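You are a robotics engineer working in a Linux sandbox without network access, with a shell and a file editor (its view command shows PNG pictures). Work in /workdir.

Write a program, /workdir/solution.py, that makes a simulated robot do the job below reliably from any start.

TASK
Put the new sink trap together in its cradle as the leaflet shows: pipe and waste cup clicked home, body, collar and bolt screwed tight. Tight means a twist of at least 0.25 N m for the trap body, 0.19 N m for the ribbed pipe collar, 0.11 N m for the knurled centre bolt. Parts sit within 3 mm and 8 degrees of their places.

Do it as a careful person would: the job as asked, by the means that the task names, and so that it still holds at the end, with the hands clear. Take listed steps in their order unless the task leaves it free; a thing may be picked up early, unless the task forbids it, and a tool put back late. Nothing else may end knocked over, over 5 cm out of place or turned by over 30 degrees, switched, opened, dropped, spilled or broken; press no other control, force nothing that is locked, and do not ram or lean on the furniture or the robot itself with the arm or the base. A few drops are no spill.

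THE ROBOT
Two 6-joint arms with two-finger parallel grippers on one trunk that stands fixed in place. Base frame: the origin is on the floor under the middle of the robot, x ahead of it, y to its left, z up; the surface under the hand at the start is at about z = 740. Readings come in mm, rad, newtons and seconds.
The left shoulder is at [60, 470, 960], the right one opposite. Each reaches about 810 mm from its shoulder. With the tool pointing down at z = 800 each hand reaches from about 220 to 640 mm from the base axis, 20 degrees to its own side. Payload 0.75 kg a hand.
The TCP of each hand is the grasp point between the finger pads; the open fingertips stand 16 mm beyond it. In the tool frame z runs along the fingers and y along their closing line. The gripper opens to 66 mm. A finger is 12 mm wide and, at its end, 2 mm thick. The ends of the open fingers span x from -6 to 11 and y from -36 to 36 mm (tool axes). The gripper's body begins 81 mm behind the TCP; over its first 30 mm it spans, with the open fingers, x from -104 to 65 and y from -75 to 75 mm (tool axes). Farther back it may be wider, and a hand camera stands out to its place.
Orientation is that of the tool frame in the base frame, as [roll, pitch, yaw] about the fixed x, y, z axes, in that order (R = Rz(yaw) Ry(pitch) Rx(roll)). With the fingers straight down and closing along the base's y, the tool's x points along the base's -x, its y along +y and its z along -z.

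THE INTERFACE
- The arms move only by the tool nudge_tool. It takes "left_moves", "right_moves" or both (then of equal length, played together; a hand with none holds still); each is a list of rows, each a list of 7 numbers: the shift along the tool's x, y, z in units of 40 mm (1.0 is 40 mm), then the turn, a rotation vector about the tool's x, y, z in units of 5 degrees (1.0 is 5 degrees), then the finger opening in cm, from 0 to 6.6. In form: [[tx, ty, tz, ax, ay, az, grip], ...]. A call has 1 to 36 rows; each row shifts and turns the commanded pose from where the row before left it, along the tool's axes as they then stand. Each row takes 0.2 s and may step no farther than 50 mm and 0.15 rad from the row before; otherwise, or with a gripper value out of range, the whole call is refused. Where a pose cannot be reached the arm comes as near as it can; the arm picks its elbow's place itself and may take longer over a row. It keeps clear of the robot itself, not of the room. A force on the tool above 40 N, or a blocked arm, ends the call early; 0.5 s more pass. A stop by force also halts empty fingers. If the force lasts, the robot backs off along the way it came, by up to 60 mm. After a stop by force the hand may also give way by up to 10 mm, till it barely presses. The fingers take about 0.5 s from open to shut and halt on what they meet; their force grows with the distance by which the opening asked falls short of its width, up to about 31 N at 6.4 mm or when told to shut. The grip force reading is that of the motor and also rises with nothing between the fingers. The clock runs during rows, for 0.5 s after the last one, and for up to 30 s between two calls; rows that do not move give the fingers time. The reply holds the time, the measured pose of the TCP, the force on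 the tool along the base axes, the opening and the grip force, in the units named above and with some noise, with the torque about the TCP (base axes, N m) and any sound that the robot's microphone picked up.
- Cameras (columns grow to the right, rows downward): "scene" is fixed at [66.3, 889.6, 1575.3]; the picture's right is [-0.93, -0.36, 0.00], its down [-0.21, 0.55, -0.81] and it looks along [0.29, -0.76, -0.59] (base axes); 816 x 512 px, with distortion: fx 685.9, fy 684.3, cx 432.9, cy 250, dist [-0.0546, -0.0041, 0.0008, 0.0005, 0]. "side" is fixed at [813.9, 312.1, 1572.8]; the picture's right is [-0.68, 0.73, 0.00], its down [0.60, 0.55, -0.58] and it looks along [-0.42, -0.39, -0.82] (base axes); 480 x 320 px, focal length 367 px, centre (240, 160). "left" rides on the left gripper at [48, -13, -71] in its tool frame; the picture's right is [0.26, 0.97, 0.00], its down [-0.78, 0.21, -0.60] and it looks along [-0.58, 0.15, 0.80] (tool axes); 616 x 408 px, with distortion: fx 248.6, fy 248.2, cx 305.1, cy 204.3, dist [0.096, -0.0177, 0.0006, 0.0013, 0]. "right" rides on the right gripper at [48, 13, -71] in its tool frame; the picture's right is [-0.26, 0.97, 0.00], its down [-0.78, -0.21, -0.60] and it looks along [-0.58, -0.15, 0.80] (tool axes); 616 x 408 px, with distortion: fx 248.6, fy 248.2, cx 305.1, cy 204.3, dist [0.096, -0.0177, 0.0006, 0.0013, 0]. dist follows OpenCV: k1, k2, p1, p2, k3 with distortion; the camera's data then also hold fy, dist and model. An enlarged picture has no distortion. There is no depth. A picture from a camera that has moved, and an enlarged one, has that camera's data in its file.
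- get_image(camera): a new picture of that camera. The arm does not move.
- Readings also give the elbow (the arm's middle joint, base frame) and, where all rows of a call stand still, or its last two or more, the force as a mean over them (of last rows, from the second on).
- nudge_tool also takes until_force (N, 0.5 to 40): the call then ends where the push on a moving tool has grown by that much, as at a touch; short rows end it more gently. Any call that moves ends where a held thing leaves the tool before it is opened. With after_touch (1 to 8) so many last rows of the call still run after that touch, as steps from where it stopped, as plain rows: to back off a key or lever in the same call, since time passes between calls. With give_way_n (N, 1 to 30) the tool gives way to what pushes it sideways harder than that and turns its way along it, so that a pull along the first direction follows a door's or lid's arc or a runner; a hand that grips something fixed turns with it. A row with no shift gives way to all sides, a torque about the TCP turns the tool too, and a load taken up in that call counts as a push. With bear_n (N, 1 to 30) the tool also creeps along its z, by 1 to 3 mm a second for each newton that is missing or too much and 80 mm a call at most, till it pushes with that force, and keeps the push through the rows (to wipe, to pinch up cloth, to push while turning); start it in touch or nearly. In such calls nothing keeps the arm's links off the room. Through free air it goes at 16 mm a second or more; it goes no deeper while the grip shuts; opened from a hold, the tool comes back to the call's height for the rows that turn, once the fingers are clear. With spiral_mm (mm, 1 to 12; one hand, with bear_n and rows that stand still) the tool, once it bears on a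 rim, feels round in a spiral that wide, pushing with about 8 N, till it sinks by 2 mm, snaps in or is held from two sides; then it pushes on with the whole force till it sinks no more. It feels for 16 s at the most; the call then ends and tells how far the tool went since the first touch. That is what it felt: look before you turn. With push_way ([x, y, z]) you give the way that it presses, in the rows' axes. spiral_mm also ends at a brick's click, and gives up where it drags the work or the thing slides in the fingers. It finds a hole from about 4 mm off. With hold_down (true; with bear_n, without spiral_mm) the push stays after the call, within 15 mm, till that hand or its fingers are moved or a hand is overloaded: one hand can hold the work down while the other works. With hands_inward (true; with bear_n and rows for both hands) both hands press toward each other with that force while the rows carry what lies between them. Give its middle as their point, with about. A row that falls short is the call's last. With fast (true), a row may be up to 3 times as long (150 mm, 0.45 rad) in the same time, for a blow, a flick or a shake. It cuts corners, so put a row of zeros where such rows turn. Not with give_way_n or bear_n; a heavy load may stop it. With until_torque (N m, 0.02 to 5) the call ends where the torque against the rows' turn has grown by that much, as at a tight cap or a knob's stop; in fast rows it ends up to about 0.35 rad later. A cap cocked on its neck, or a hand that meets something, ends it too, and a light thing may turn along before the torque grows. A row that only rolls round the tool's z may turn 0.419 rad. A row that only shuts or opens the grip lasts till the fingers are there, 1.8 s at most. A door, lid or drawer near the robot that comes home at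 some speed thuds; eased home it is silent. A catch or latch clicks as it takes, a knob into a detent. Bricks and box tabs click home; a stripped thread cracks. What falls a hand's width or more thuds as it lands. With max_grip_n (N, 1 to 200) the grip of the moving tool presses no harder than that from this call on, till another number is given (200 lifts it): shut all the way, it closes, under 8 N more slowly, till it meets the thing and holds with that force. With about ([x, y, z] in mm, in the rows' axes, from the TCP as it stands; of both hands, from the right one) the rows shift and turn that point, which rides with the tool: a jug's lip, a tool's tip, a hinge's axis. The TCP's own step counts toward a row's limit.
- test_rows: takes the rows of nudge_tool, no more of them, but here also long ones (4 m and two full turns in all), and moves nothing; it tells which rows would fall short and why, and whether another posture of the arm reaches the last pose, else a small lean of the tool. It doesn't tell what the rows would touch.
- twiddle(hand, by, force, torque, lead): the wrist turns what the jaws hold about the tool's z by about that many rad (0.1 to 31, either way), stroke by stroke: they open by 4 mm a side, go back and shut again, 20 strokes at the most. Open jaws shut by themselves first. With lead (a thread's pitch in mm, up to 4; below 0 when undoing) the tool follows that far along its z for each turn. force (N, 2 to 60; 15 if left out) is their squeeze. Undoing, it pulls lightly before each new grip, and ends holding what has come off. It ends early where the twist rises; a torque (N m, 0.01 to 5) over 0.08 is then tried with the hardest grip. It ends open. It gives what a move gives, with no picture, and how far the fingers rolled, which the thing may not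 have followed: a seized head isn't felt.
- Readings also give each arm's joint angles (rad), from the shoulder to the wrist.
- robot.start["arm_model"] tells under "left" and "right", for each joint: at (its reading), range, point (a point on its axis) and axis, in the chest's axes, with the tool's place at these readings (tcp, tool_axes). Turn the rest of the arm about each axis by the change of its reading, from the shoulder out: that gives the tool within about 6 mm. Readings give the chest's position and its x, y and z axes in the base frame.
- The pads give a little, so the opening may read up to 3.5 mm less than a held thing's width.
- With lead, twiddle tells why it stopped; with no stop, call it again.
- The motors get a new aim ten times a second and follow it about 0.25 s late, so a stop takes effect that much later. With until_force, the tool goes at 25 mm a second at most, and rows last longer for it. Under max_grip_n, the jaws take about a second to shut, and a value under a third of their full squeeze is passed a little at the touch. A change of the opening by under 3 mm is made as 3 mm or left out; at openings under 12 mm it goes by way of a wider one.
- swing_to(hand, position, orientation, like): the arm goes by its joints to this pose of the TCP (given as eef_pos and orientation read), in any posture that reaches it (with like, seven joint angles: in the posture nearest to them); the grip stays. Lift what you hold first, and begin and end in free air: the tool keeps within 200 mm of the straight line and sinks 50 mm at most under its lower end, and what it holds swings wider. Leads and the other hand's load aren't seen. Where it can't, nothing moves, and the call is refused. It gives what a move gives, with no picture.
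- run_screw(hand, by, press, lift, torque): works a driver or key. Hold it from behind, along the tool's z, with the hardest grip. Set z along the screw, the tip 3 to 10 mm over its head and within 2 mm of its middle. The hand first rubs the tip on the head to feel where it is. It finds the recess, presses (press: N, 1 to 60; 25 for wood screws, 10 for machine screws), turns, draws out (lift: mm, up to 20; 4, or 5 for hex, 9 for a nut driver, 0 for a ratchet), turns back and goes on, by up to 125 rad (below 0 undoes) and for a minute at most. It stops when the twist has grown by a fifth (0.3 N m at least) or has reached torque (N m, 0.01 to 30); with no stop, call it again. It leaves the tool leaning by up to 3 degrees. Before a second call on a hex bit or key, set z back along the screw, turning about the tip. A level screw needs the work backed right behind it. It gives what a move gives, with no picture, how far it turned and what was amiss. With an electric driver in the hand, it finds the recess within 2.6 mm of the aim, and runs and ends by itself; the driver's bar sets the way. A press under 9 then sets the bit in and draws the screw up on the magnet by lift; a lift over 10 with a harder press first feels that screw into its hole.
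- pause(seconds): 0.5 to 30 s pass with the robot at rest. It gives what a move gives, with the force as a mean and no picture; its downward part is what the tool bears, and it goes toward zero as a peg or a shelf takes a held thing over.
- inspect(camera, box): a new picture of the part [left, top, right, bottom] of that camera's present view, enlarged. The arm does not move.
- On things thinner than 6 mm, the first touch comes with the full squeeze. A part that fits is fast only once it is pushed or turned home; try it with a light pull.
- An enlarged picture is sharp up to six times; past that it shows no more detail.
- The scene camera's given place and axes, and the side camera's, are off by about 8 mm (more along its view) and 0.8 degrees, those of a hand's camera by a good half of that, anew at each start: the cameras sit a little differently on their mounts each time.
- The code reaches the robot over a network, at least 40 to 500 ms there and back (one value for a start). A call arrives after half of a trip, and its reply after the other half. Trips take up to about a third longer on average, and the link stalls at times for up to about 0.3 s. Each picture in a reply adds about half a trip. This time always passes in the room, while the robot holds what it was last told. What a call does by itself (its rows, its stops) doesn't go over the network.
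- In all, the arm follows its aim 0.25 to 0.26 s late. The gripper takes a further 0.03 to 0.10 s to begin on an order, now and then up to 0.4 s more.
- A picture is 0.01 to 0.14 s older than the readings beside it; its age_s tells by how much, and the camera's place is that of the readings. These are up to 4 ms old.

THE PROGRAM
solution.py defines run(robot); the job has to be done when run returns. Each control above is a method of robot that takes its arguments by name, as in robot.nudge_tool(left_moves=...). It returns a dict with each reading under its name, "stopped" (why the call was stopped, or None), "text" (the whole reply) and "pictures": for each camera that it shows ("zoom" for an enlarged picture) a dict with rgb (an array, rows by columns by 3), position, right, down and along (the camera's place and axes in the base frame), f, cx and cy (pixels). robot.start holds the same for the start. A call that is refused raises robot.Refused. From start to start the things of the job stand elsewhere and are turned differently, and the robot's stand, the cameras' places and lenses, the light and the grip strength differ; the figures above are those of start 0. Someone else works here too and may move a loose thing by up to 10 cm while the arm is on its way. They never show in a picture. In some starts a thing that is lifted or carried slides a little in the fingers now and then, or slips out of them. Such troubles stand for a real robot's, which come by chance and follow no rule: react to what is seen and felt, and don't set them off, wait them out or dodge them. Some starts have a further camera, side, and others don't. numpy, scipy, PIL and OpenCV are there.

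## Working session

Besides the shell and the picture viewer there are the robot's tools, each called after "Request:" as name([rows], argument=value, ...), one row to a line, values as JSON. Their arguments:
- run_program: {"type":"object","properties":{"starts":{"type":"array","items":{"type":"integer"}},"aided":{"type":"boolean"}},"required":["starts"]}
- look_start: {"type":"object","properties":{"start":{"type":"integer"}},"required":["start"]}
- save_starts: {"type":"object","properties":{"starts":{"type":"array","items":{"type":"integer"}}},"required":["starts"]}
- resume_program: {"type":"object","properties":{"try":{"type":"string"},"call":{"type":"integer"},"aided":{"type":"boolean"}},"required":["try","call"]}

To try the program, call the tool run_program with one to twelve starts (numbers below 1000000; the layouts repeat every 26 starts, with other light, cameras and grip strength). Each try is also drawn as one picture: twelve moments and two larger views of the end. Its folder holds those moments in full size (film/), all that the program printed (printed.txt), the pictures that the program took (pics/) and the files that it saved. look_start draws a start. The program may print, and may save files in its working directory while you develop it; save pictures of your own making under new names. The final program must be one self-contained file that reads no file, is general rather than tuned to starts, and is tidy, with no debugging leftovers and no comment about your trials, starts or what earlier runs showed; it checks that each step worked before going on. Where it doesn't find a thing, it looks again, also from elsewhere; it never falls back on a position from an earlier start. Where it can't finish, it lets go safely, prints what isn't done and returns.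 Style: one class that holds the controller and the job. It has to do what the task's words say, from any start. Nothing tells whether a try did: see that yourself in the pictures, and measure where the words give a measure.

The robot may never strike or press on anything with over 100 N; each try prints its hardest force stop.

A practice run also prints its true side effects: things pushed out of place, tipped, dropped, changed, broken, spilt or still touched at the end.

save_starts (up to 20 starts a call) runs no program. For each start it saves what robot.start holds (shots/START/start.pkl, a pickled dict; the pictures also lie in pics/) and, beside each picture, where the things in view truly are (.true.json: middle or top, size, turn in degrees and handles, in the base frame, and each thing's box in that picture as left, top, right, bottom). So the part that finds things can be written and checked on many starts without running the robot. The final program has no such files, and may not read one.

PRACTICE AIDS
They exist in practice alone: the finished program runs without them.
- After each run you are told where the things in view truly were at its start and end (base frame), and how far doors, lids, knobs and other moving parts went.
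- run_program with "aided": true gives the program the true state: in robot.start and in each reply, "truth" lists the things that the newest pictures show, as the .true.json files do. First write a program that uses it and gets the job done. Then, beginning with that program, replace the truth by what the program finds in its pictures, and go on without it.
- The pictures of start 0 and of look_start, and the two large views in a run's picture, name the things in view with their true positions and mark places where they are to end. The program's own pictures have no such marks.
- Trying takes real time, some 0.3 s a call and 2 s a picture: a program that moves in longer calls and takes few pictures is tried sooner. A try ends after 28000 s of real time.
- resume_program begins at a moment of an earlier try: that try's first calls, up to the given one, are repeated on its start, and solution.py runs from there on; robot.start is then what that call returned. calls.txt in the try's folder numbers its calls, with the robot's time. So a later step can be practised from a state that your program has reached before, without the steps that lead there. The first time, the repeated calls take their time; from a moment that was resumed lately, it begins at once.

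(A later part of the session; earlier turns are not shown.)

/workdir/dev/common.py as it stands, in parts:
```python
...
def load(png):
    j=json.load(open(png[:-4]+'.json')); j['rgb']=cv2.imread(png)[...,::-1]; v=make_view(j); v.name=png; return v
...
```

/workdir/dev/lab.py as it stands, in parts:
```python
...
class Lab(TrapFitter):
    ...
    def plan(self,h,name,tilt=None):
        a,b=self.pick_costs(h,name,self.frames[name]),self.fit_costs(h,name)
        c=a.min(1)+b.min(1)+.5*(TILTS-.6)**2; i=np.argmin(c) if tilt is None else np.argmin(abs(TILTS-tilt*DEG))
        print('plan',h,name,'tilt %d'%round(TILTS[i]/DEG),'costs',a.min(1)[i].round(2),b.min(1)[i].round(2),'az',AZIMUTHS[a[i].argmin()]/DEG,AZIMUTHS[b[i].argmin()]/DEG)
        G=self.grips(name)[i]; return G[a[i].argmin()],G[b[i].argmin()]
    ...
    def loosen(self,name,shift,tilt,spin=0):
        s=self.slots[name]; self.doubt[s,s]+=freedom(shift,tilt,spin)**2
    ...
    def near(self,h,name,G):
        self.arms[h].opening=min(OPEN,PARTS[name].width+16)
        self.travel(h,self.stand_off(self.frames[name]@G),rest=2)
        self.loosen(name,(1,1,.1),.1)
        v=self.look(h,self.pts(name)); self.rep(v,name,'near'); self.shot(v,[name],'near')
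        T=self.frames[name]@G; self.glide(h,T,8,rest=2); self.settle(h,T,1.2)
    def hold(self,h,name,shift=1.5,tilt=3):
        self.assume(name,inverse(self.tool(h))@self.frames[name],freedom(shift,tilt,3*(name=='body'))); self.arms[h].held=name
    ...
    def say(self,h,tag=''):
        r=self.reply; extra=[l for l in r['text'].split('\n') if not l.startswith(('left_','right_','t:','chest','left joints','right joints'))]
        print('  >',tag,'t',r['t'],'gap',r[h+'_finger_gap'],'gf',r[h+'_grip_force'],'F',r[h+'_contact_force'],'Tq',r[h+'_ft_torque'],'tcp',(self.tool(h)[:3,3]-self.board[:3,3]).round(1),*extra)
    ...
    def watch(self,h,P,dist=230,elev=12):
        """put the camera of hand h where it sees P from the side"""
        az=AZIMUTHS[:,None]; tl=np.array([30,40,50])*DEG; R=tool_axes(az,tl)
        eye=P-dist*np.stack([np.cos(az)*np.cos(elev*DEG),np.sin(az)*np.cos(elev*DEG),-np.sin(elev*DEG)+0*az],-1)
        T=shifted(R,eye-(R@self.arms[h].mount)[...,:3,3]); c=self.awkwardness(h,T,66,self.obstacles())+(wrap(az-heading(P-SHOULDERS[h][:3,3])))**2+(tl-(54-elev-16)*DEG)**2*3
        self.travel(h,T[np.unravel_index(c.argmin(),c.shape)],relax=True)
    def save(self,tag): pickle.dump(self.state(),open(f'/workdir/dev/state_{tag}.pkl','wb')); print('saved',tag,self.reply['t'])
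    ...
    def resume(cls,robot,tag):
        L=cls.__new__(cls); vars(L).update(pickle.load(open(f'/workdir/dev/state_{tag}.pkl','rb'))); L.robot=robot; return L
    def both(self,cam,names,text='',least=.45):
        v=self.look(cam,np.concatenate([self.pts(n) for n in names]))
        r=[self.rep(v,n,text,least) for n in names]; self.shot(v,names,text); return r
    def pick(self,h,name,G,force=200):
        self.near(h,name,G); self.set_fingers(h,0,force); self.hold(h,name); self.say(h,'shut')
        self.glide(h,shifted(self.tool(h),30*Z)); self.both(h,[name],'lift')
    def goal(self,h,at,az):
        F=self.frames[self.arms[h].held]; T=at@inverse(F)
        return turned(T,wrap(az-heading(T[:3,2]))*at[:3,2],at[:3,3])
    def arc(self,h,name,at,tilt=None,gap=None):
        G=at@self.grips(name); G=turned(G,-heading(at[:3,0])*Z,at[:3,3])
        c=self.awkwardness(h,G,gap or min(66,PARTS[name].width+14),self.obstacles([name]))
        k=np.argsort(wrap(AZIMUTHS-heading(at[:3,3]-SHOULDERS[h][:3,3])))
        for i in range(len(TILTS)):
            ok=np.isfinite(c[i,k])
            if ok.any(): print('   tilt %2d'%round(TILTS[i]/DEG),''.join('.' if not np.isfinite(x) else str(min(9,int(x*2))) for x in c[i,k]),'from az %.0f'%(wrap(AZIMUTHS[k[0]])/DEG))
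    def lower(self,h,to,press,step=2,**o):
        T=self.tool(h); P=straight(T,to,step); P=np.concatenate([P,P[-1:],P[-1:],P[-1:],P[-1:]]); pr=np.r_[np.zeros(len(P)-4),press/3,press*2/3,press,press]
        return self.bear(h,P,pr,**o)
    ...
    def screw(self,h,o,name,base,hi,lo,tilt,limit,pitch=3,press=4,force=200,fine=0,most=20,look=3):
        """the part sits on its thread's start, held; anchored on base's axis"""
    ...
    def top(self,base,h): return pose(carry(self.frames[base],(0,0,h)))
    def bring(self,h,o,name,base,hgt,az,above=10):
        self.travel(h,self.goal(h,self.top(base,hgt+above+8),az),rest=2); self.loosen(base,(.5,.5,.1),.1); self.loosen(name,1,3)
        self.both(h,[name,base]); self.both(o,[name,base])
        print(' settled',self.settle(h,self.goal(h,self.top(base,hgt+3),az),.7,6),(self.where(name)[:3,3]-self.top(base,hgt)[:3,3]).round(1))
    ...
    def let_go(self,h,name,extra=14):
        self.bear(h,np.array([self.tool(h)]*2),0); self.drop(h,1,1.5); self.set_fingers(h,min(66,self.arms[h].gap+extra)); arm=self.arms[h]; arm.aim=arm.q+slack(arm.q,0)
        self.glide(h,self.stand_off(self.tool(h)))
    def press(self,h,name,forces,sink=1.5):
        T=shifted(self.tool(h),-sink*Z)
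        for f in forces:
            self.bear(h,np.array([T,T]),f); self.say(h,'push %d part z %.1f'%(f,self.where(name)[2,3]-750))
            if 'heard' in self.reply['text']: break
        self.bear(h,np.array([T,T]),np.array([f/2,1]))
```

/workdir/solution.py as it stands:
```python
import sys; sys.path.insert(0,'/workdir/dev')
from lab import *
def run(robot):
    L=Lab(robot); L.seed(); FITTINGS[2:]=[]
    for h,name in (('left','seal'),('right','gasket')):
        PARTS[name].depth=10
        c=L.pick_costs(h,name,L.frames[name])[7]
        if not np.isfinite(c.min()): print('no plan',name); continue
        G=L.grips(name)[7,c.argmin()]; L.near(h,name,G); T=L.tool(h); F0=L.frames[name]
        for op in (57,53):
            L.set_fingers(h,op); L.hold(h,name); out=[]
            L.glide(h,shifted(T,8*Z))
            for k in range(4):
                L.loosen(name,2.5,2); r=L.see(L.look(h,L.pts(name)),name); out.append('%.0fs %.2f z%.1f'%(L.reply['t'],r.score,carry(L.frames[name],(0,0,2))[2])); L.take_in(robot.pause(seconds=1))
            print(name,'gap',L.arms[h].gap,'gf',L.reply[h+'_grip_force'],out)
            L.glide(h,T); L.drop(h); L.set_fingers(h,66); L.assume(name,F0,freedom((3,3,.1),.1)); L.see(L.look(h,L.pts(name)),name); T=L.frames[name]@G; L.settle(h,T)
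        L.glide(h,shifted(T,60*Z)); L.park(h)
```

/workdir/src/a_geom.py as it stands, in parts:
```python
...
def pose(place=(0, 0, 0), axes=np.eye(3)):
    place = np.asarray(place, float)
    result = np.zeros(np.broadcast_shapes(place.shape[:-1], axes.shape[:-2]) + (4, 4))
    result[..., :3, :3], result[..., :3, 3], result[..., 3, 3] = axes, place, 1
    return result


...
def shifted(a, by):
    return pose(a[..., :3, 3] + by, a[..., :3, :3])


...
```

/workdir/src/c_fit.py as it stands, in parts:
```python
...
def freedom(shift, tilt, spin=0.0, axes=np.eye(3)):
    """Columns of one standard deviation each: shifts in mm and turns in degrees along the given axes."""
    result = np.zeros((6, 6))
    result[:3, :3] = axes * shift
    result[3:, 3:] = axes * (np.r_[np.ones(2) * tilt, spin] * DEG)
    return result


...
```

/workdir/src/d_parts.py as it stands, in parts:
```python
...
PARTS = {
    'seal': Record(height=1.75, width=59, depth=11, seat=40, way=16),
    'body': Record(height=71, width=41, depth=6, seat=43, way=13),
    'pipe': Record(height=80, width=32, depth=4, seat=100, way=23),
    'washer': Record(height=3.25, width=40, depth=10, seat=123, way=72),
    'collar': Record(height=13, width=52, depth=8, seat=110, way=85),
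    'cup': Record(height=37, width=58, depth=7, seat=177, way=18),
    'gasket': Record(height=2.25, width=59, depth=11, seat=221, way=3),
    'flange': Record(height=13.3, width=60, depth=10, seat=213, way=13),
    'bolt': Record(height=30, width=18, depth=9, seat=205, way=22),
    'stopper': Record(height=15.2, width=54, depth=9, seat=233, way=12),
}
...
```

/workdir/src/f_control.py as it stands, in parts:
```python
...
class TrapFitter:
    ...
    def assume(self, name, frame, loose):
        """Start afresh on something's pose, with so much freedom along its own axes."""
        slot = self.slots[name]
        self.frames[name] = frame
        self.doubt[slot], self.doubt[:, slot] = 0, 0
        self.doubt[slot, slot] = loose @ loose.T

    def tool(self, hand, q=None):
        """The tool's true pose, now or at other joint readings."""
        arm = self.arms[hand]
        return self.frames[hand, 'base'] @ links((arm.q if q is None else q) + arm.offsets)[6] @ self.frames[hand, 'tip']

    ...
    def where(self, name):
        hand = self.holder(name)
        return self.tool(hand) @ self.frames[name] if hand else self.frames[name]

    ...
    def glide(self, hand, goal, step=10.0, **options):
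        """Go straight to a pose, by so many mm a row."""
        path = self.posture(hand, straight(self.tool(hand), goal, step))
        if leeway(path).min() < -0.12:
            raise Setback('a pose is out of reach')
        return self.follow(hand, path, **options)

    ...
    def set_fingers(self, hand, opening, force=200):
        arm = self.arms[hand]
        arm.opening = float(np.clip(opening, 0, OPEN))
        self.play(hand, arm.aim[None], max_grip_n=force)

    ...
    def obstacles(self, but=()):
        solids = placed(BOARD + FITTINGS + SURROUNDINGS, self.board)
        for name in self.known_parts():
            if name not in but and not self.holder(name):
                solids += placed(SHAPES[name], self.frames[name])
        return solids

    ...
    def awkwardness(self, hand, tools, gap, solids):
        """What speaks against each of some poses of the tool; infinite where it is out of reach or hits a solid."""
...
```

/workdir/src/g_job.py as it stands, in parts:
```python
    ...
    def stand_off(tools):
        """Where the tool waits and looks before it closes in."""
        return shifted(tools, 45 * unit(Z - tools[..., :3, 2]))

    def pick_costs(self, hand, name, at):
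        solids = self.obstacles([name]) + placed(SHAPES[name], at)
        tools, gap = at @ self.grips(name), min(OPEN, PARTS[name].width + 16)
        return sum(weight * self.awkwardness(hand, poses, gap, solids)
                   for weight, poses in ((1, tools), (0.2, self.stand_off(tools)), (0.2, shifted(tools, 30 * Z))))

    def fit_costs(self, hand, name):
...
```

View /workdir/pics/leaflet.png

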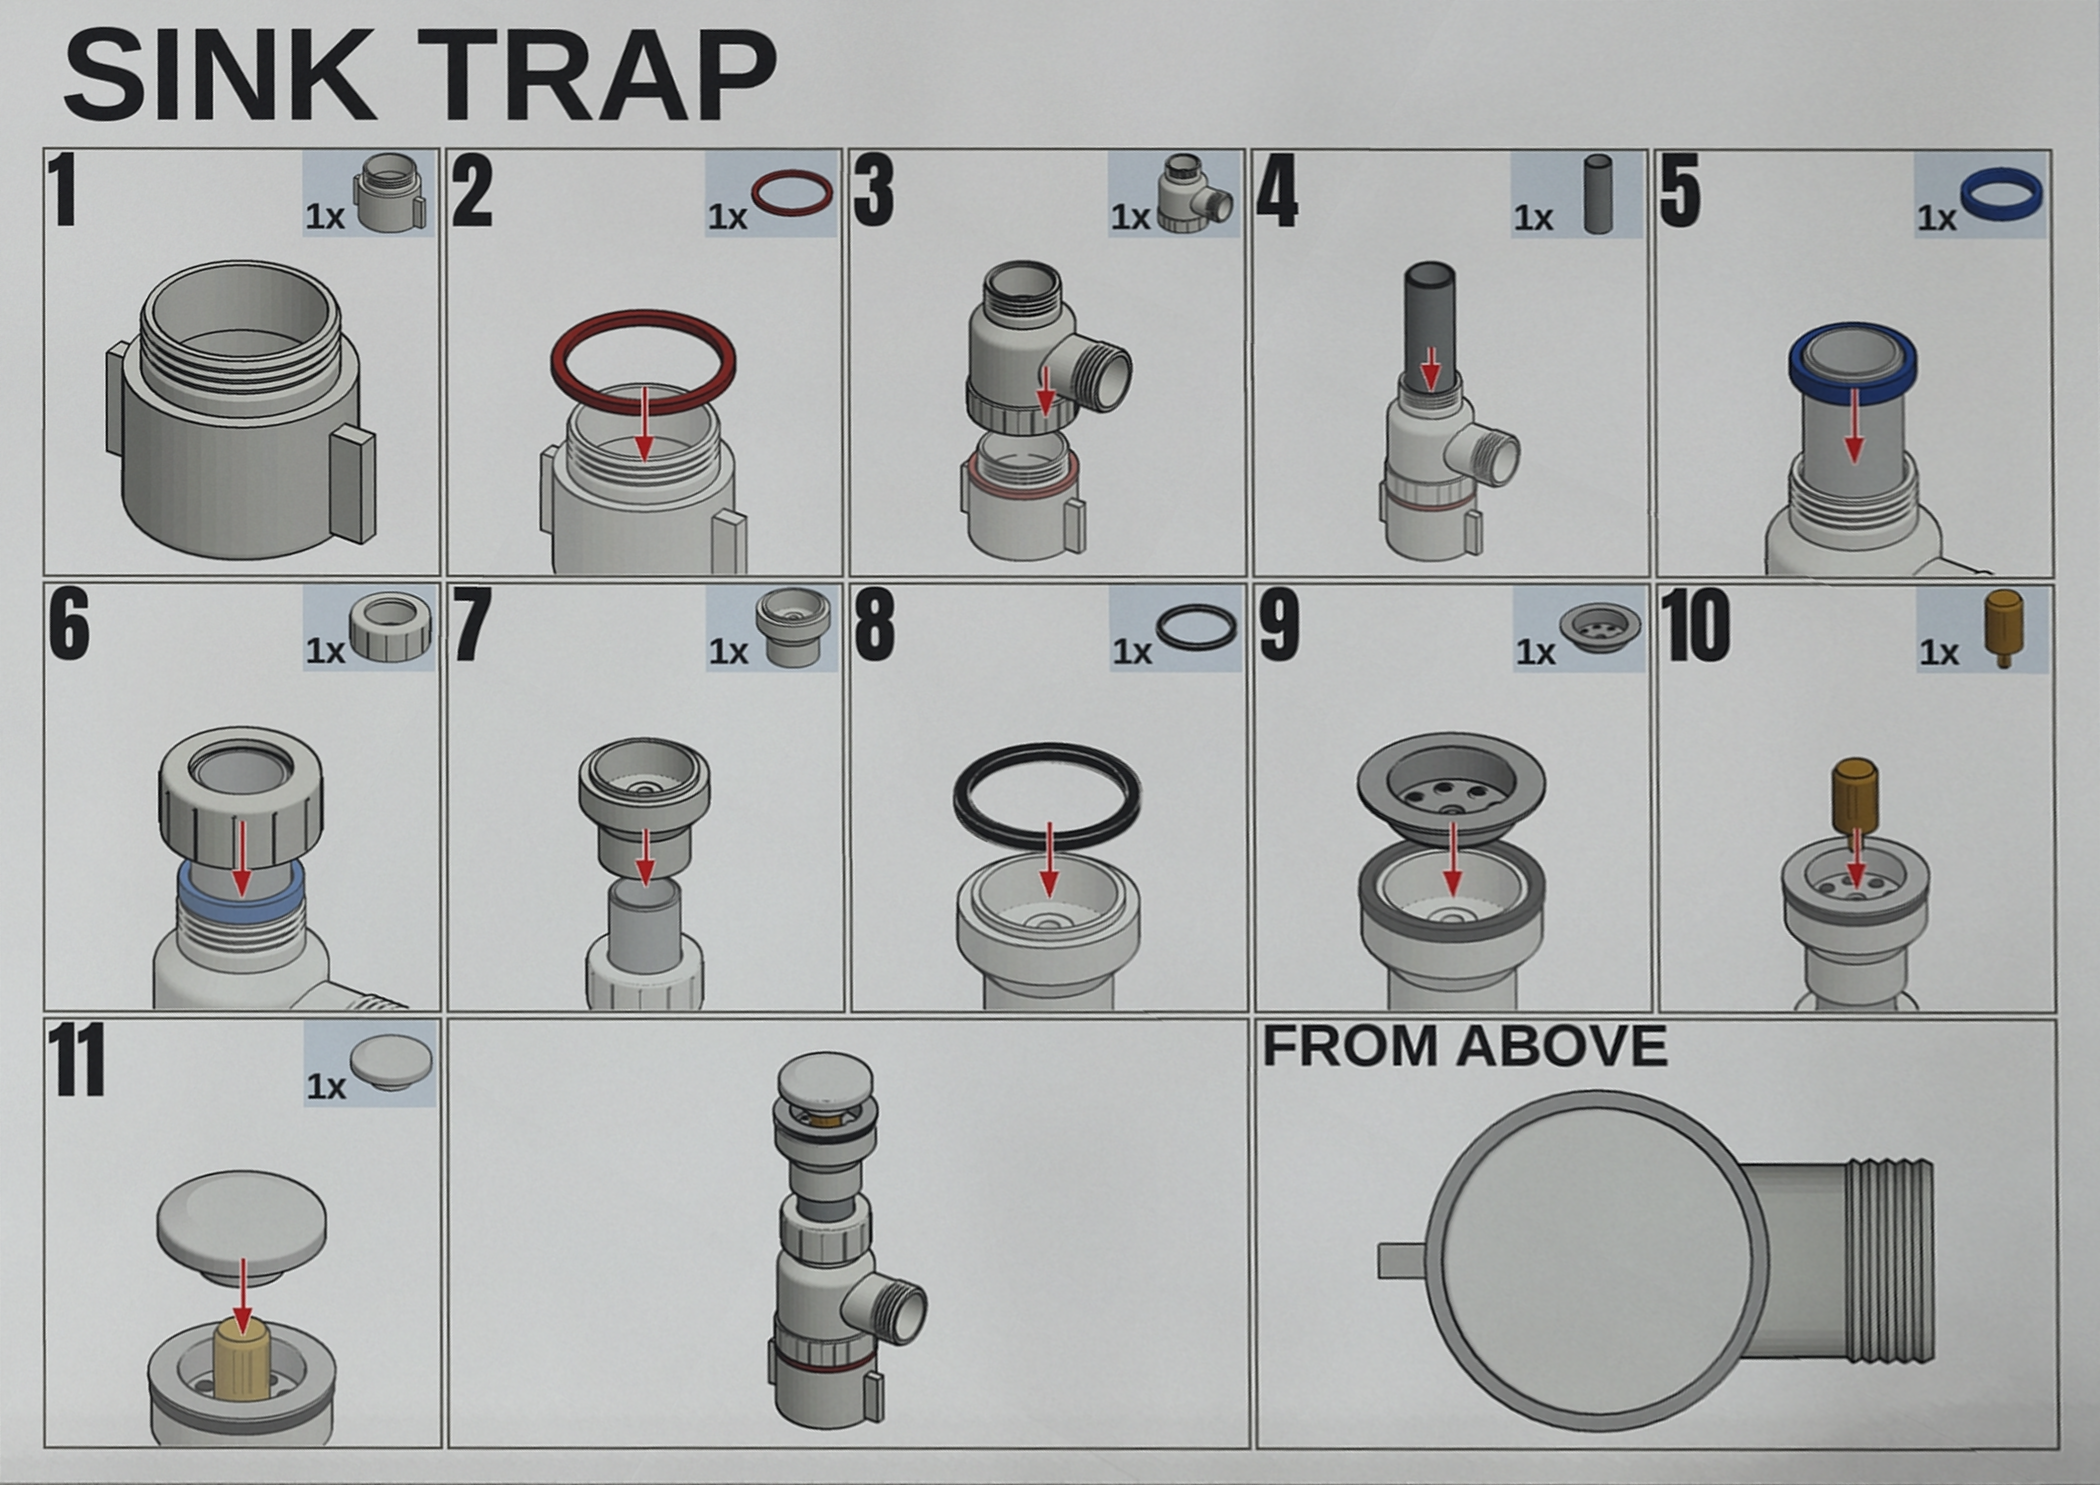

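View /workdir/start0/pics/000_scene.png

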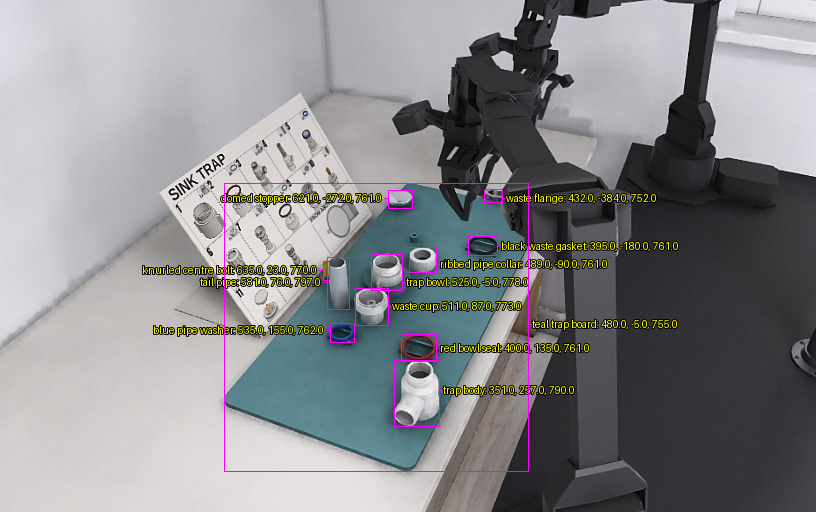

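```bash
cd /workdir; python - <<'E'
import json,glob
d={}
for f in glob.glob('shots/0/pics/*.true.json'):
    j=json.load(open(f))
    for t in j['things']: d[t['name']]=t
for k,t in d.items(): print({a:b for a,b in t.items() if a!='box'})
print([k for k in j if k!='things'])
E
ls runs | tail -12; ls runs/029_start0; sed -n 1,12p dev/t_kin0.py
```

```text
{'name': 'red bowl seal', 'centre': [400.0, 135.0, 761.0], 'size': [59.0, 59.0, 4.0], 'yaw': -90.0, 'tilt': 0, 'foot_top_z': [759.0, 763.0]}
{'name': 'blue pipe washer', 'centre': [535.0, 155.0, 762.0], 'size': [40.0, 40.0, 7.0], 'yaw': -90.0, 'tilt': 0, 'foot_top_z': [759.0, 766.0]}
{'name': 'black waste gasket', 'centre': [395.0, -180.0, 761.0], 'size': [59.0, 59.0, 5.0], 'yaw': -90.0, 'tilt': 0, 'foot_top_z': [759.0, 764.0]}
{'name': 'waste flange', 'centre': [432.0, -384.0, 752.0], 'size': [60.0, 60.0, 14.0], 'yaw': 83.0, 'tilt': 16, 'foot_top_z': [736.0, 768.0]}
{'name': 'domed stopper', 'centre': [621.0, -272.0, 761.0], 'size': [54.0, 54.0, 22.0], 'yaw': 25.0, 'tilt': 0, 'foot_top_z': [750.0, 772.0]}
{'name': 'trap body', 'centre': [351.0, 257.0, 790.0], 'size': [88.0, 59.0, 80.0], 'yaw': 91.0, 'tilt': 0, 'foot_top_z': [750.0, 830.0]}
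{'name': 'tail pipe', 'centre': [581.0, 76.0, 797.0], 'size': [32.0, 32.0, 95.0], 'yaw': -137.0, 'tilt': 0, 'foot_top_z': [750.0, 845.0]}
{'name': 'ribbed pipe collar', 'centre': [489.0, -90.0, 761.0], 'size': [52.0, 52.0, 23.0], 'yaw': -108.0, 'tilt': 0, 'foot_top_z': [750.0, 773.0]}
{'name': 'waste cup', 'centre': [511.0, 87.0, 773.0], 'size': [58.0, 58.0, 47.0], 'yaw': -76.0, 'tilt': 0, 'foot_top_z': [750.0, 797.0]}
{'name': 'knurled centre bolt', 'centre': [635.0, 23.0, 770.0], 'size': [18.0, 18.0, 40.0], 'yaw': -77.0, 'tilt': 0, 'foot_top_z': [750.0, 790.0]}
{'name': 'trap bowl', 'centre': [525.0, -5.0, 778.0], 'size': [76.0, 58.0, 56.0], 'yaw': -90.0, 'tilt': 0, 'foot_top_z': [750.0, 806.0]}
{'name': 'teal trap board', 'centre': [480.0, -5.0, 755.0], 'size': [720.0, 330.0, 30.0], 'yaw': -90.0, 'tilt': 0, 'foot_top_z': [740.0, 770.0]}
['time_s']
021_start0
022_start0
023_start0
024_start0
025_start0
026_start0
027_start0
028_start0
028_start1
028_start5
029_start0
029_start5
calls.txt
dbg_001.jpg
dbg_002.jpg
film
film.png
pics
printed.txt
solution.py
from common import *
import kin
NM={'red bowl seal':'seal','blue pipe washer':'washer','black waste gasket':'gasket','trap bowl':'bowl','trap body':'body','tail pipe':'pipe','ribbed pipe collar':'collar','waste cup':'cup','waste flange':'flange','knurled centre bolt':'bolt','domed stopper':'stopper'}
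def true_pose(t):
    n=NM[t['name']]; T=pose([*t['centre'][:2],750 if t['foot_top_z'][0]==750 else 759],turn(Z*t['yaw']*DEG))
    return T@pose((-14.5,0,0)) if n=='body' else T
def world(tr):
    S=[]
    for t in tr.values():
        if t['name'] in NM and t['tilt']==0: S+=placed(SHAPES[NM[t['name']]],true_pose(t))
    B=pose([*tr['trap bowl']['centre'][:2],750])
    return S+placed(BOARD+CRADLE,B)
```

```bash
cd /workdir; cat runs/026_start0/solution.py; echo; cat runs/027_start0/solution.py; cat runs/025_start0/solution.py; tail -3 runs/025_start0/calls.txt; cat runs/022_start0/solution.py
```

```text
import sys; sys.path.insert(0,'/workdir/dev')
from lab import *
def run(robot):
    L=Lab.resume(robot,'washer1'); h='left'; o='right'; name='washer'
    L.assume(name,L.top('pipe',88),freedom((1,1,3),5)); L.both(o,[name])
    for k in range(2):
        L.take_in(robot.pause(seconds=8)); L.loosen(name,(.5,.5,10),3); L.both(o,[name])
    tip=lambda z: L.top('pipe',z-74)@tool_axes(-45*DEG,40*DEG)@pose((-8,0,-16))
    L.arms[h].opening=35; L.arms[h].aim=L.arms[h].q+slack(L.arms[h].q,0); L.glide(h,tip(180),rest=2); L.both(h,['pipe']); L.settle(h,tip(174),.7); L.say(h)
    for z in (160,145,131):
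        L.glide(h,tip(z),3); L.say(h,'tip %.1f'%(carry(L.tool(h),(8,0,16))[2]-750))
        L.assume(name,L.top('pipe',max(z-8,124)-74),freedom((1,1,8),4)); L.both(o,[name])
    L.set_fingers(h,50); L.glide(h,L.stand_off(L.tool(h))); L.both(h,[name,'pipe']); L.save('washer2')
    h,o='right','left'; name='collar'
    L.watch(o,L.board[:3,3]+150*Z,260,15)
    G,G2=L.plan(h,name,40); L.pick(h,name,G); 
    L.bring(h,o,name,'pipe',95,85*DEG); L.save('collar0')
    L.lower(h,L.goal(h,L.top('pipe',80),85*DEG),0); L.say(h,'in %.1f'%(L.where(name)[2,3]-750))
    L.lower(h,L.goal(h,L.top('pipe',65),85*DEG),0); L.say(h,'in %.1f'%(L.where(name)[2,3]-750))
    L.lower(h,L.goal(h,L.top('pipe',48),85*DEG),3); L.say(h,'in %.1f'%(L.where(name)[2,3]-750)); L.loosen(name,1,2); L.both(o,[name,'body'])
    L.save('collar1')

import sys; sys.path.insert(0,'/workdir/dev')
from lab import *
def run(robot):
    L=Lab.resume(robot,'pipe2'); h='left'; o='right'; name='washer'
    PARTS[name].depth=6
    G,_=L.plan(h,name,35); L.near(h,name,G); T=L.tool(h); F0=L.frames[name]
    L.set_fingers(h,38); L.say(h); L.hold(h,name)
    L.glide(h,shifted(T,6*Z))
    for k in range(3):
        L.loosen(name,2,2); L.both(h,[name]); print(L.frames[name][:3,3],L.reply['t']); L.take_in(robot.pause(seconds=1))
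    L.glide(h,T); L.drop(h); L.set_fingers(h,52); L.glide(h,shifted(T,30*Z)); L.assume(name,F0,freedom((3,3,.1),.1)); L.both(h,[name])
    PARTS[name].width=1; L.arms[h].opening=16
    G=spun(Z,AZIMUTHS)@pose((0,18.25,2.5))@tool_axes(0,35*DEG)@pose((-8,0,-16))
    c=L.awkwardness(h,L.frames[name]@G,16,L.obstacles([name])); G=G[c.argmin()]
    L.near(h,name,G); L.settle(h,L.frames[name]@G,.6); L.set_fingers(h,0,6); L.hold(h,name); L.say(h,'shut'); L.both(h,[name])
    L.glide(h,shifted(L.tool(h),30*Z)); L.loosen(name,1,3); L.both(h,[name],'lift'); print(L.frames[name].round(2), carry(inverse(L.frames[name]),(8,0,16)))
    L.travel(h,L.goal(h,L.top('pipe',110),-45*DEG),rest=2); L.loosen(name,1,4); L.loosen('pipe',.5,.1); L.say(h)
    L.both(h,[name,'pipe']); L.both(o,[name,'pipe']); print(carry(inverse(L.frames[name]),(8,0,16)))
    print(L.settle(h,L.goal(h,L.top('pipe',98),-45*DEG),.7,6),L.where(name)[:3,3]-L.top('pipe',95)[:3,3]); L.save('washer0')
    L.lower(h,L.goal(h,L.top('pipe',92.5),-45*DEG),1); L.say(h); L.loosen(name,.5,3); L.both(h,[name,'pipe']); print(L.where(name)[:3,3]-L.top('pipe',95)[:3,3])
    L.drop(h,1,1); L.set_fingers(h,12); L.say(h); L.arms[h].aim=L.arms[h].q+slack(L.arms[h].q,0); L.glide(h,shifted(L.tool(h),20*Z)); L.take_in(robot.pause(seconds=3))
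    L.assume(name,L.top('body',80),freedom((1,1,3),3)); L.both(o,[name,'pipe']); L.save('washer1')
import sys; sys.path.insert(0,'/workdir/dev')
from lab import *
def run(robot):
    L=Lab.resume(robot,'pipe1'); h='left'; o='right'; az=heading(L.tool(h)[:3,2])
    L.arms[h].opening=46; L.arms[h].aim=L.arms[h].q+slack(L.arms[h].q,0)
    T=pose(L.frames['pipe'][:3,3]+83*Z)@tool_axes(az,40*DEG)@pose((-3,0,-4)); L.glide(h,T,rest=2); L.settle(h,T)
    L.set_fingers(h,0); L.hold(h,'pipe'); L.say(h,'shut')
    L.press(h,'pipe',[2,4,6,8,10,12,14,16,18,20,22,24])
    L.let_go(h,'pipe'); L.loosen('pipe',2,1); L.loosen('body',1,.3); L.both(o,['body','pipe']); L.both(h,['body','pipe']); L.save('pipe2')
    # washer
    name='washer'; PARTS[name].width=1; L.arms[h].opening=16
    G=spun(Z,AZIMUTHS)@pose((0,18.25,1))@tool_axes(0,35*DEG)@pose((-8,0,-16))
    c=L.awkwardness(h,L.frames[name]@G,16,L.obstacles([name])); G=G[c.argmin()]
    L.pick(h,name,G); print(L.frames[name].round(2))
    L.travel(h,L.goal(h,L.top('pipe',110),-45*DEG),rest=2); L.loosen(name,1,4); L.loosen('pipe',.5,.1)
    L.both(h,[name,'pipe']); L.both(o,[name,'pipe'])
    print(L.settle(h,L.goal(h,L.top('pipe',100),-45*DEG),.7,6),L.where(name)[:3,3]-L.top('pipe',95)[:3,3]); L.save('washer0')
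    L.glide(h,L.goal(h,L.top('pipe',96),-45*DEG),2);  L.both(h,[name,'pipe']); print(L.where(name)[:3,3]-L.top('pipe',95)[:3,3])
    L.drop(h,1,1); L.set_fingers(h,12); L.say(h); L.glide(h,shifted(L.tool(h),20*Z)); L.take_in(robot.pause(seconds=3))
    L.assume(name,L.top('body',80),freedom((1,1,3),3)); L.both(o,[name,'pipe']); L.save('washer1')
238 367.3 s nudge_tool
239 370.8 s pause
240 370.9 s inspect
import sys; sys.path.insert(0,'/workdir/dev')
from lab import *
def run(robot):
    L=Lab.resume(robot,'body0'); h='left'; o='right'
    at=lambda up: pose(L.frames['bowl'][:3,3]+up*Z)
    L.glide(h,L.goal(h,at(68),-7*DEG))
    L.follow(h,L.posture(h,np.array([L.goal(h,at(68),a*DEG) for a in np.linspace(-7,-87,12)])),rest=2); az=-87*DEG
    L.loosen('bowl',.5,.3); L.loosen('body',1,1,1); L.both(o,['bowl','body'])
    L.settle(h,L.goal(h,at(60),az),.8); L.say(h)
    L.lower(h,L.goal(h,at(52),az),4); L.say(h,'down'); L.loosen('body',.5,1,1); L.loosen('bowl',.5,.3); L.both(o,['bowl','body'])
    L.screw(h,o,'body','bowl',-7,-87,40,.38,fine=12)
    L.glide(h,L.stand_off(L.tool(h))); L.save('body4')
```

```bash
cd /workdir; python - <<'E'
import re
s=open('src/d_parts.py').read()
s=s.replace("seat=43, way=13","seat=44, way=12").replace("seat=100, way=23","seat=74, way=50").replace("seat=123, way=72","seat=124, way=45").replace("seat=110, way=85","seat=110, way=59").replace("seat=177, way=18","seat=152, way=18").replace("seat=221, way=3","seat=196, way=3").replace("seat=213, way=13","seat=188, way=13").replace("seat=205, way=22","seat=180, way=22").replace("seat=233, way=12","seat=208, way=12")
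open('src/d_parts.py','w').write(s)
E
cat > solution.py <<'E'
import sys; sys.path.insert(0,'/workdir/dev')
from lab import *
def run(robot):
    L=Lab.resume(robot,'pipe2'); h='left'; o='right'; name='washer'
    PARTS[name].depth=8
    G,_=L.plan(h,name,35); L.near(h,name,G)
    L.set_fingers(h,37); L.say(h); L.hold(h,name)
    L.glide(h,shifted(L.tool(h),30*Z)); L.both(h,[name],'lift'); print(L.frames[name].round(2))
    L.bring(h,o,name,'pipe',95,-45*DEG); L.save('washer0'); print(L.frames[name].round(2))
    L.lower(h,L.goal(h,L.top('pipe',85),-45*DEG),0); L.say(h,'in %.1f'%(L.where(name)[2,3]-750)); L.loosen(name,2,5); L.both(o,[name]); print(L.frames[name].round(2))
    L.lower(h,L.goal(h,L.top('pipe',54),-45*DEG),0); L.say(h,'in %.1f'%(L.where(name)[2,3]-750)); L.loosen(name,2,5); L.both(o,[name]); print(L.frames[name].round(2))
    L.let_go(h,name); L.loosen(name,(1,1,4),3); L.both(o,[name,'pipe']); L.both(h,[name,'pipe']); L.save('washer1')
    h,o='right','left'; name='collar'
    L.watch(o,L.board[:3,3]+150*Z,260,15)
    G,G2=L.plan(h,name,40); L.pick(h,name,G); 
    L.bring(h,o,name,'pipe',95,85*DEG); L.save('collar0')
    L.lower(h,L.goal(h,L.top('pipe',80),85*DEG),0); L.say(h,'in %.1f'%(L.where(name)[2,3]-750))
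    L.lower(h,L.goal(h,L.top('pipe',65),85*DEG),0); L.say(h,'in %.1f'%(L.where(name)[2,3]-750))
    L.lower(h,L.goal(h,L.top('pipe',44),85*DEG),3); L.say(h,'in %.1f'%(L.where(name)[2,3]-750)); L.loosen(name,1,2); L.both(o,[name,'body'])
    L.save('collar1')
E
grep -n "saved" runs/025_start0/printed.txt; sed -n 216,220p runs/025_start0/calls.txt
```

```text
12:saved pipe2 338.5
25:saved washer0 363.2
32:saved washer1 370.8
216 338.5 s nudge_tool
217 338.6 s inspect
218 338.9 s inspect
219 344.0 s nudge_tool
220 344.1 s inspect
```

Request:
resume_program(try="025_start0", call=218)

```text
start 0: the program crashed; ended at 350 s after 7 calls; force stops 0; side effects: trap washer is still touched; picture: runs/030_start0/film.png
truly, at the start (base frame, mm): red bowl seal middle [400.0, 135.0, 761.0], turned -90.0 degrees; blue pipe washer middle [535.0, 155.0, 762.0], turned -90.0 degrees; black waste gasket middle [395.0, -180.0, 761.0], turned -90.0 degrees; waste flange middle [432.0, -384.0, 752.0], turned 83.0 degrees; domed stopper middle [621.0, -272.0, 761.0], turned 25.0 degrees; trap body middle [351.0, 257.0, 790.0], turned 91.0 degrees; tail pipe middle [581.0, 76.0, 797.0], turned -137.0 degrees; ribbed pipe collar middle [489.0, -90.0, 761.0], turned -108.0 degrees; waste cup middle [511.0, 87.0, 773.0], turned -76.0 degrees; knurled centre bolt middle [635.0, 23.0, 770.0], turned -77.0 degrees; trap bowl middle [525.0, -5.0, 778.0], turned -90.0 degrees; teal trap board middle [480.0, -5.0, 755.0], turned -90.0 degrees
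truly, at the end (base frame, mm): red bowl seal middle [510.0, 1.0, 792.0], turned -135.0 degrees; blue pipe washer middle [524.0, 160.0, 762.0], turned -93.0 degrees; black waste gasket middle [387.0, -177.0, 761.0], turned -88.0 degrees; waste flange middle [432.0, -396.0, 747.0], turned 75.0 degrees; domed stopper middle [616.0, -262.0, 761.0], turned 27.0 degrees; trap body middle [508.0, 16.0, 834.0], turned 99.0 degrees; tail pipe middle [510.0, 2.0, 872.0], turned -125.0 degrees; ribbed pipe collar middle [477.0, -84.0, 761.0], turned -106.0 degrees; waste cup middle [493.0, 94.0, 773.0], turned -75.0 degrees; knurled centre bolt middle [620.0, 34.0, 770.0], turned -75.0 degrees; trap bowl middle [510.0, 2.0, 778.0], turned -89.0 degrees; teal trap board middle [465.0, 1.0, 755.0], turned -88.0 degrees; leaflet middle [762.0, -7.0, 873.0], turned -91.0 degrees
plan left washer tilt 35 costs 1.45 0.76 az 300.0 315.0
  see washer near left 0.70 n168 st2.7 at [ 10.5 160.3   9. ] tilt [-0.  0.] 
  >  t 346.9 gap 52.5 gf 30.1 F [-6.2, 4.1, 5.6] Tq [0.1, 0.2, -0.06] tcp [  9.7 161.   19.5]
  see washer lift left 0.77 n164 st1.4 at [  0.5 163.9   8.3] tilt [0.1 0.1] 
[[-0.43  0.73 -0.54  5.5 ]
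 [ 0.87  0.5  -0.02 -0.23]
 [ 0.25 -0.47 -0.84  9.99]
 [ 0.    0.    0.    1.  ]]
Traceback (most recent call last):
  File "solution.py", line 9, in run
    L.bring(h,o,name,'pipe',95,-45*DEG); L.save('washer0'); print(L.frames[name].round(2))
    ~~~~~~~^^^^^^^^^^^^^^^^^^^^^^^^^^^^
  File "/workdir/dev/lab.py", line 130, in bring
    self.travel(h,self.goal(h,self.top(base,hgt+above+8),az),rest=2); self.loosen(base,(.5,.5,.1),.1); self.loosen(name,1,3)
    ~~~~~~~~~~~^^^^^^^^^^^^^^^^^^^^^^^^^^^^^^^^^^^^^^^^^^^^^^^^^^^^^
  File "/tmp/all_src_1000.py", line 1033, in travel
    raise Setback('the arm was held up on its way')
common.Setback: the arm was held up on its way
```

```bash
cd /workdir; python - <<'E'
s=open('src/g_job.py').read()
s=s.replace("""        return sum(weight * self.awkwardness(hand, poses, gap, solids)
                   for weight, poses in ((1, tools), (0.2, self.stand_off(tools)), (0.2, shifted(tools, 30 * Z))))
""","""        return 0.5 * self.awkwardness(hand, tools, PARTS[name].width, self.obstacles([name])) + sum(
            weight * self.awkwardness(hand, poses, gap, solids)
            for weight, poses in ((0.5, tools), (0.2, self.stand_off(tools)), (0.2, shifted(tools, 30 * Z))))
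""")
open('src/g_job.py','w').write(s)
E
```

```text
(no output)
```

Request:
resume_program(try="025_start0", call=218)

```text
start 0: the program ran to its end; ended at 408 s after 43 calls; force stops 0; side effects: trap nut is still touched; picture: runs/031_start0/film.png
truly, at the start (base frame, mm): red bowl seal middle [400.0, 135.0, 761.0], turned -90.0 degrees; blue pipe washer middle [535.0, 155.0, 762.0], turned -90.0 degrees; black waste gasket middle [395.0, -180.0, 761.0], turned -90.0 degrees; waste flange middle [432.0, -384.0, 752.0], turned 83.0 degrees; domed stopper middle [621.0, -272.0, 761.0], turned 25.0 degrees; trap body middle [351.0, 257.0, 790.0], turned 91.0 degrees; tail pipe middle [581.0, 76.0, 797.0], turned -137.0 degrees; ribbed pipe collar middle [489.0, -90.0, 761.0], turned -108.0 degrees; waste cup middle [511.0, 87.0, 773.0], turned -76.0 degrees; knurled centre bolt middle [635.0, 23.0, 770.0], turned -77.0 degrees; trap bowl middle [525.0, -5.0, 778.0], turned -90.0 degrees; teal trap board middle [480.0, -5.0, 755.0], turned -90.0 degrees
truly, at the end (base frame, mm): red bowl seal middle [526.0, -6.0, 792.0], turned -135.0 degrees; blue pipe washer middle [526.0, -5.0, 877.0], turned -121.0 degrees; black waste gasket middle [395.0, -180.0, 761.0], turned -90.0 degrees; waste flange middle [432.0, -384.0, 752.0], turned 82.0 degrees; domed stopper middle [621.0, -272.0, 761.0], turned 25.0 degrees; trap body middle [524.0, 9.0, 834.0], turned 99.0 degrees; tail pipe middle [526.0, -5.0, 871.0], turned -125.0 degrees; ribbed pipe collar middle [526.0, -5.0, 883.0], turned -107.0 degrees; waste cup middle [511.0, 84.0, 773.0], turned -78.0 degrees; knurled centre bolt middle [635.0, 23.0, 770.0], turned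 -77.0 degrees; trap bowl middle [526.0, -5.0, 778.0], turned -89.0 degrees; teal trap board middle [480.0, -5.0, 755.0], turned -90.0 degrees; leaflet middle [762.0, -7.0, 873.0], turned -91.0 degrees
]]
  see washer  left 0.85 n158 st0.0 at [  0.2  -1.2 203.1] tilt [-0.9  0.9] 
  see pipe  left 0.89 n156 st0.1 at [ 0.2 -1.3 73.6] tilt [-0.1  0.2] 
  see washer  right 0.77 n67 st0.9 at [ -0.1  -1.  203.2] tilt [-1.1  0.7] 
  see pipe  right 0.80 n158 st1.3 at [ 0.4 -1.2 73.6] tilt [-0.1  0.2] 
 settled False [ 1.8 -0.6  3.7]
saved washer0 360.5
[[-0.79  0.21 -0.57  3.31]
 [ 0.26  0.97 -0.01 -0.15]
 [ 0.55 -0.15 -0.82  8.92]
 [ 0.    0.    0.    1.  ]]
  > in 163.4 t 363.5 gap 39.1 gf 9.3 F [-0.8, 0.9, 3.7] Tq [0.05, 0.08, 0.03] tcp [ -0.1   1.1 172.6]
  see washer  right 0.76 n54 st2.4 at [  1.6  -0.5 166.3] tilt [0.3 2.9] 
[[-0.8   0.23 -0.55  1.81]
 [ 0.26  0.97  0.03  0.1 ]
 [ 0.54 -0.12 -0.83  6.5 ]
 [ 0.    0.    0.    1.  ]]
  > in 135.2 t 369.0 gap 38.9 gf 8.3 F [-1.2, 0.9, 5.7] Tq [-0.01, 0.13, -0.02] tcp [ -0.4  -0.3 141.6]
  see washer  right 0.66 n46 st1.2 at [  0.4  -2.  136.2] tilt [4.5 0.4] 
[[-0.76  0.26 -0.6   1.56]
 [ 0.25  0.96  0.09 -0.67]
 [ 0.6  -0.08 -0.79  5.5 ]
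 [ 0.    0.    0.    1.  ]]
  see washer  right 0.78 n106 st10.2 at [ -1.3  -2.3 124.4] tilt [-0.3  0.2] 
  see pipe  right 0.78 n114 st3.2 at [ 0.3 -1.  73.7] tilt [-0.1  0.2] 
  see washer  left 0.76 n85 st6.8 at [  0.1  -0.8 123.9] tilt [-0.5 -0.2] 
  see pipe  left 0.85 n154 st0.4 at [ 0.  -1.3 73.8] tilt [-0.1  0.2] 
saved washer1 373.2
plan right collar tilt 40 costs 0.9 0.24 az 82.5 59.99999999999999
  see collar near right 0.84 n273 st4.1 at [-35.9 -86.6   0. ] tilt [-0. -0.] 
  > shut t 385.2 gap 50.2 gf 30.7 F [-2.6, -2.6, 3.5] Tq [0.06, 0.05, 0.02] tcp [-36.2 -88.9  21.2]
  see collar lift right 0.78 n238 st0.2 at [-36.3 -86.8  29.6] tilt [-0.1  0. ] 
  see collar  right 0.77 n237 st0.1 at [  0.2  -1.2 185.6] tilt [ 0.2 -0.6] 
  see pipe  right 0.87 n88 st0.3 at [-0.1 -1.1 73.8] tilt [-0.1  0.2] 
  see collar  left 0.70 n188 st8.0 at [  0.3  -0.6 185.2] tilt [ 0.1 -0.6] 
  see pipe  left 0.75 n150 st2.7 at [-0.4 -0.9 73.9] tilt [-0.1  0.1] 
 settled True [0.4 0.1 2.7]
saved collar0 397.7
  > in 154.3 t 401.1 gap 50.2 gf 31.3 F [0.8, 0.4, 1.6] Tq [-0.06, 0.06, 0.06] tcp [ -0.5  -4.1 175.3]
  > in 140.7 t 404.1 gap 50.2 gf 30.9 F [0.2, 1.4, 0.8] Tq [-0.09, 0.05, 0.02] tcp [  0.1  -4.4 161.6]
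  > in 121.3 t 407.9 gap 50.2 gf 31.3 F [-4.9, -1.2, 7.4] Tq [0.31, 0.09, -0.08] tcp [  0.3  -3.9 142.2]
  see collar  left 0.85 n122 st1.6 at [ -0.4  -0.2 121.4] tilt [-0.3  0.1] 
  see body  left 0.74 n318 st15.2 at [-0.4 -1.1 43.4] tilt [ 0. -0.] yaw 97
saved collar1 407.9
```

```bash
cd /workdir; tail -1 runs/031_start0/calls.txt; cat > solution.py <<'E'
import sys; sys.path.insert(0,'/workdir/dev')
from lab import *
def run(robot):
    L=Lab.resume(robot,'collar1'); h,o='right','left'; name='collar'
    L.arc(h,name,L.where(name))
    L.screw(h,o,name,'body',85,5,40,.34,fine=8,most=24,look=3)
    L.glide(h,L.stand_off(L.tool(h))); L.save('collar2')
E
```

```text
261 407.9 s inspect
```

Request:
resume_program(try="031_start0", call=261)

```text
start 0: the program ran to its end; ended at 596 s after 121 calls; force stops 0; side effects: none; picture: runs/032_start0/film.png
truly, at the start (base frame, mm): red bowl seal middle [400.0, 135.0, 761.0], turned -90.0 degrees; blue pipe washer middle [535.0, 155.0, 762.0], turned -90.0 degrees; black waste gasket middle [395.0, -180.0, 761.0], turned -90.0 degrees; waste flange middle [432.0, -384.0, 752.0], turned 83.0 degrees; domed stopper middle [621.0, -272.0, 761.0], turned 25.0 degrees; trap body middle [351.0, 257.0, 790.0], turned 91.0 degrees; tail pipe middle [581.0, 76.0, 797.0], turned -137.0 degrees; ribbed pipe collar middle [489.0, -90.0, 761.0], turned -108.0 degrees; waste cup middle [511.0, 87.0, 773.0], turned -76.0 degrees; knurled centre bolt middle [635.0, 23.0, 770.0], turned -77.0 degrees; trap bowl middle [525.0, -5.0, 778.0], turned -90.0 degrees; teal trap board middle [480.0, -5.0, 755.0], turned -90.0 degrees
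truly, at the end (base frame, mm): red bowl seal middle [525.0, -6.0, 792.0], turned -137.0 degrees; blue pipe washer middle [525.0, -5.0, 877.0], turned -123.0 degrees; black waste gasket middle [395.0, -180.0, 761.0], turned -90.0 degrees; waste flange middle [432.0, -384.0, 752.0], turned 82.0 degrees; domed stopper middle [621.0, -272.0, 761.0], turned 25.0 degrees; trap body middle [523.0, 9.0, 834.0], turned 97.0 degrees; tail pipe middle [525.0, -5.0, 872.0], turned -127.0 degrees; ribbed pipe collar middle [525.0, -5.0, 874.0], turned -104.0 degrees; waste cup middle [511.0, 84.0, 773.0], turned -78.0 degrees; knurled centre bolt middle [635.0, 23.0, 770.0], turned -77.0 degrees; trap bowl middle [525.0, -5.0, 778.0], turned -92.0 degrees; teal trap board middle [480.0, -5.0, 755.0], turned -90.0 degrees; leaflet middle [762.0, -7.0, 873.0], turned -91.0 degrees
   tilt 25 ...................421111123.................... from az -128
   tilt 30 ..................210000000124.................. from az -128
   tilt 35 .................21000000000125................. from az -128
   tilt 40 ................410000000000013................. from az -128
   tilt 45 ................210000011000002................. from az -128
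   tilt 50 ...............62100012221000014................ from az -128
   tilt 55 ...............51100013..2100013................ from az -128
   tilt 60 ...............41100123..2100113................ from az -128
   tilt 65 ...............41100113.32100113................ from az -128
  see body  left 0.75 n348 st6.8 at [-0.5 -1.6 43.5] tilt [ 0. -0.] yaw 97
  see collar  left 0.88 n124 st1.6 at [ -0.8  -1.  121.4] tilt [-0.1  0.1] 
  stroke 0 total -79 [0.07] gap 50.5 dz -1.0
  stroke 1 total -158 [0.13] gap 51.0 dz -0.7
  stroke 2 total -237 [0.07] gap 50.2 dz -0.7
  see body  left 0.76 n349 st18.2 at [-0.9 -1.7 43.5] tilt [0. 0.] yaw 97
  see collar  left 0.88 n118 st3.7 at [ -1.1  -1.4 119.3] tilt [-0.2  0.1] 
  stroke 3 total -316 [0.09] gap 51.0 dz -0.5
  stroke 4 total -396 [0.1] gap 50.5 dz -0.7
  stroke 5 total -475 [0.09] gap 50.8 dz -0.8
  see body  left 0.74 n348 st18.4 at [-0.4 -1.3 43.6] tilt [0.1 0. ] yaw 97
  see collar  left 0.88 n121 st2.7 at [ -0.7  -1.1 117.3] tilt [-0.1  0.1] 
  stroke 6 total -554 [0.11] gap 50.5 dz -1.0
  stroke 7 total -634 [0.09] gap 50.5 dz -0.7
  stroke 8 total -713 [0.11, 0.07, 0.07, 0.08, 0.05, 0.08] gap 50.8 dz -0.8
  see body  left 0.76 n344 st17.7 at [-0.3 -1.9 43.7] tilt [0.1 0. ] yaw 97
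  see collar  left 0.89 n118 st1.7 at [ -0.8  -1.4 115.6] tilt [-0.1  0.1] 
  stroke 9 total -793 [0.11, 0.1, 0.04, 0.09, 0.1, 0.09] gap 50.5 dz -0.4
  stroke 10 total -872 [0.1, 0.06, 0.03, 0.09, 0.14, 0.1] gap 50.8 dz -0.7
  stroke 11 total -951 [0.07, 0.08, 0.06, 0.08, 0.06, 0.07] gap 50.2 dz -0.8
  see body  left 0.78 n337 st4.0 at [-0.1 -1.3 43.7] tilt [0.1 0. ] yaw 97
  see collar  left 0.85 n123 st3.5 at [ -0.3  -1.1 113.3] tilt [-0.1  0.1] 
  stroke 12 total -1031 [0.09, 0.08, 0.07, 0.08, 0.08, 0.09] gap 51.0 dz -0.8
  stroke 13 total -1073 [0.07, 0.23, 0.37] gap 50.2 dz -0.2
  see body  left 0.77 n327 st5.5 at [-0.2 -2.  43.7] tilt [0.1 0. ] yaw 97
  see collar  left 0.89 n110 st1.7 at [ -0.6  -1.5 112.5] tilt [-0.1  0.1] 
saved collar2 595.8
```

```bash
cd /workdir; tail -1 runs/032_start0/calls.txt; cat > solution.py <<'E'
import sys; sys.path.insert(0,'/workdir/dev')
from lab import *
def run(robot):
    L=Lab.resume(robot,'collar2'); name='cup'
    L.assume(name,pose((511,84,750)),freedom((2,2,.1),.1))
    h,o='left','right'
    L.watch(o,L.board[:3,3]+180*Z,260,15)
    G,G2=L.plan(h,name,40); L.pick(h,name,G); az=-45*DEG
    L.bring(h,o,name,'pipe',95,az); L.save('cup0')
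    L.lower(h,L.goal(h,L.top('pipe',88),az),0); L.say(h,'in %.1f'%(L.where(name)[2,3]-750))
    L.lower(h,L.goal(h,L.top('pipe',79),az),2); L.say(h,'in %.1f'%(L.where(name)[2,3]-750)); L.loosen(name,1,2); L.both(o,[name,'pipe']); L.save('cup1')
    L.press(h,name,[2,4,6,8,10,12,14,16,18,20,22,24])
    L.let_go(h,name); L.loosen(name,2,1); L.loosen('pipe',1,.3); L.both(o,['pipe',name]); L.both(h,['pipe',name]); L.save('cup2')
E
```

```text
382 595.8 s nudge_tool
```

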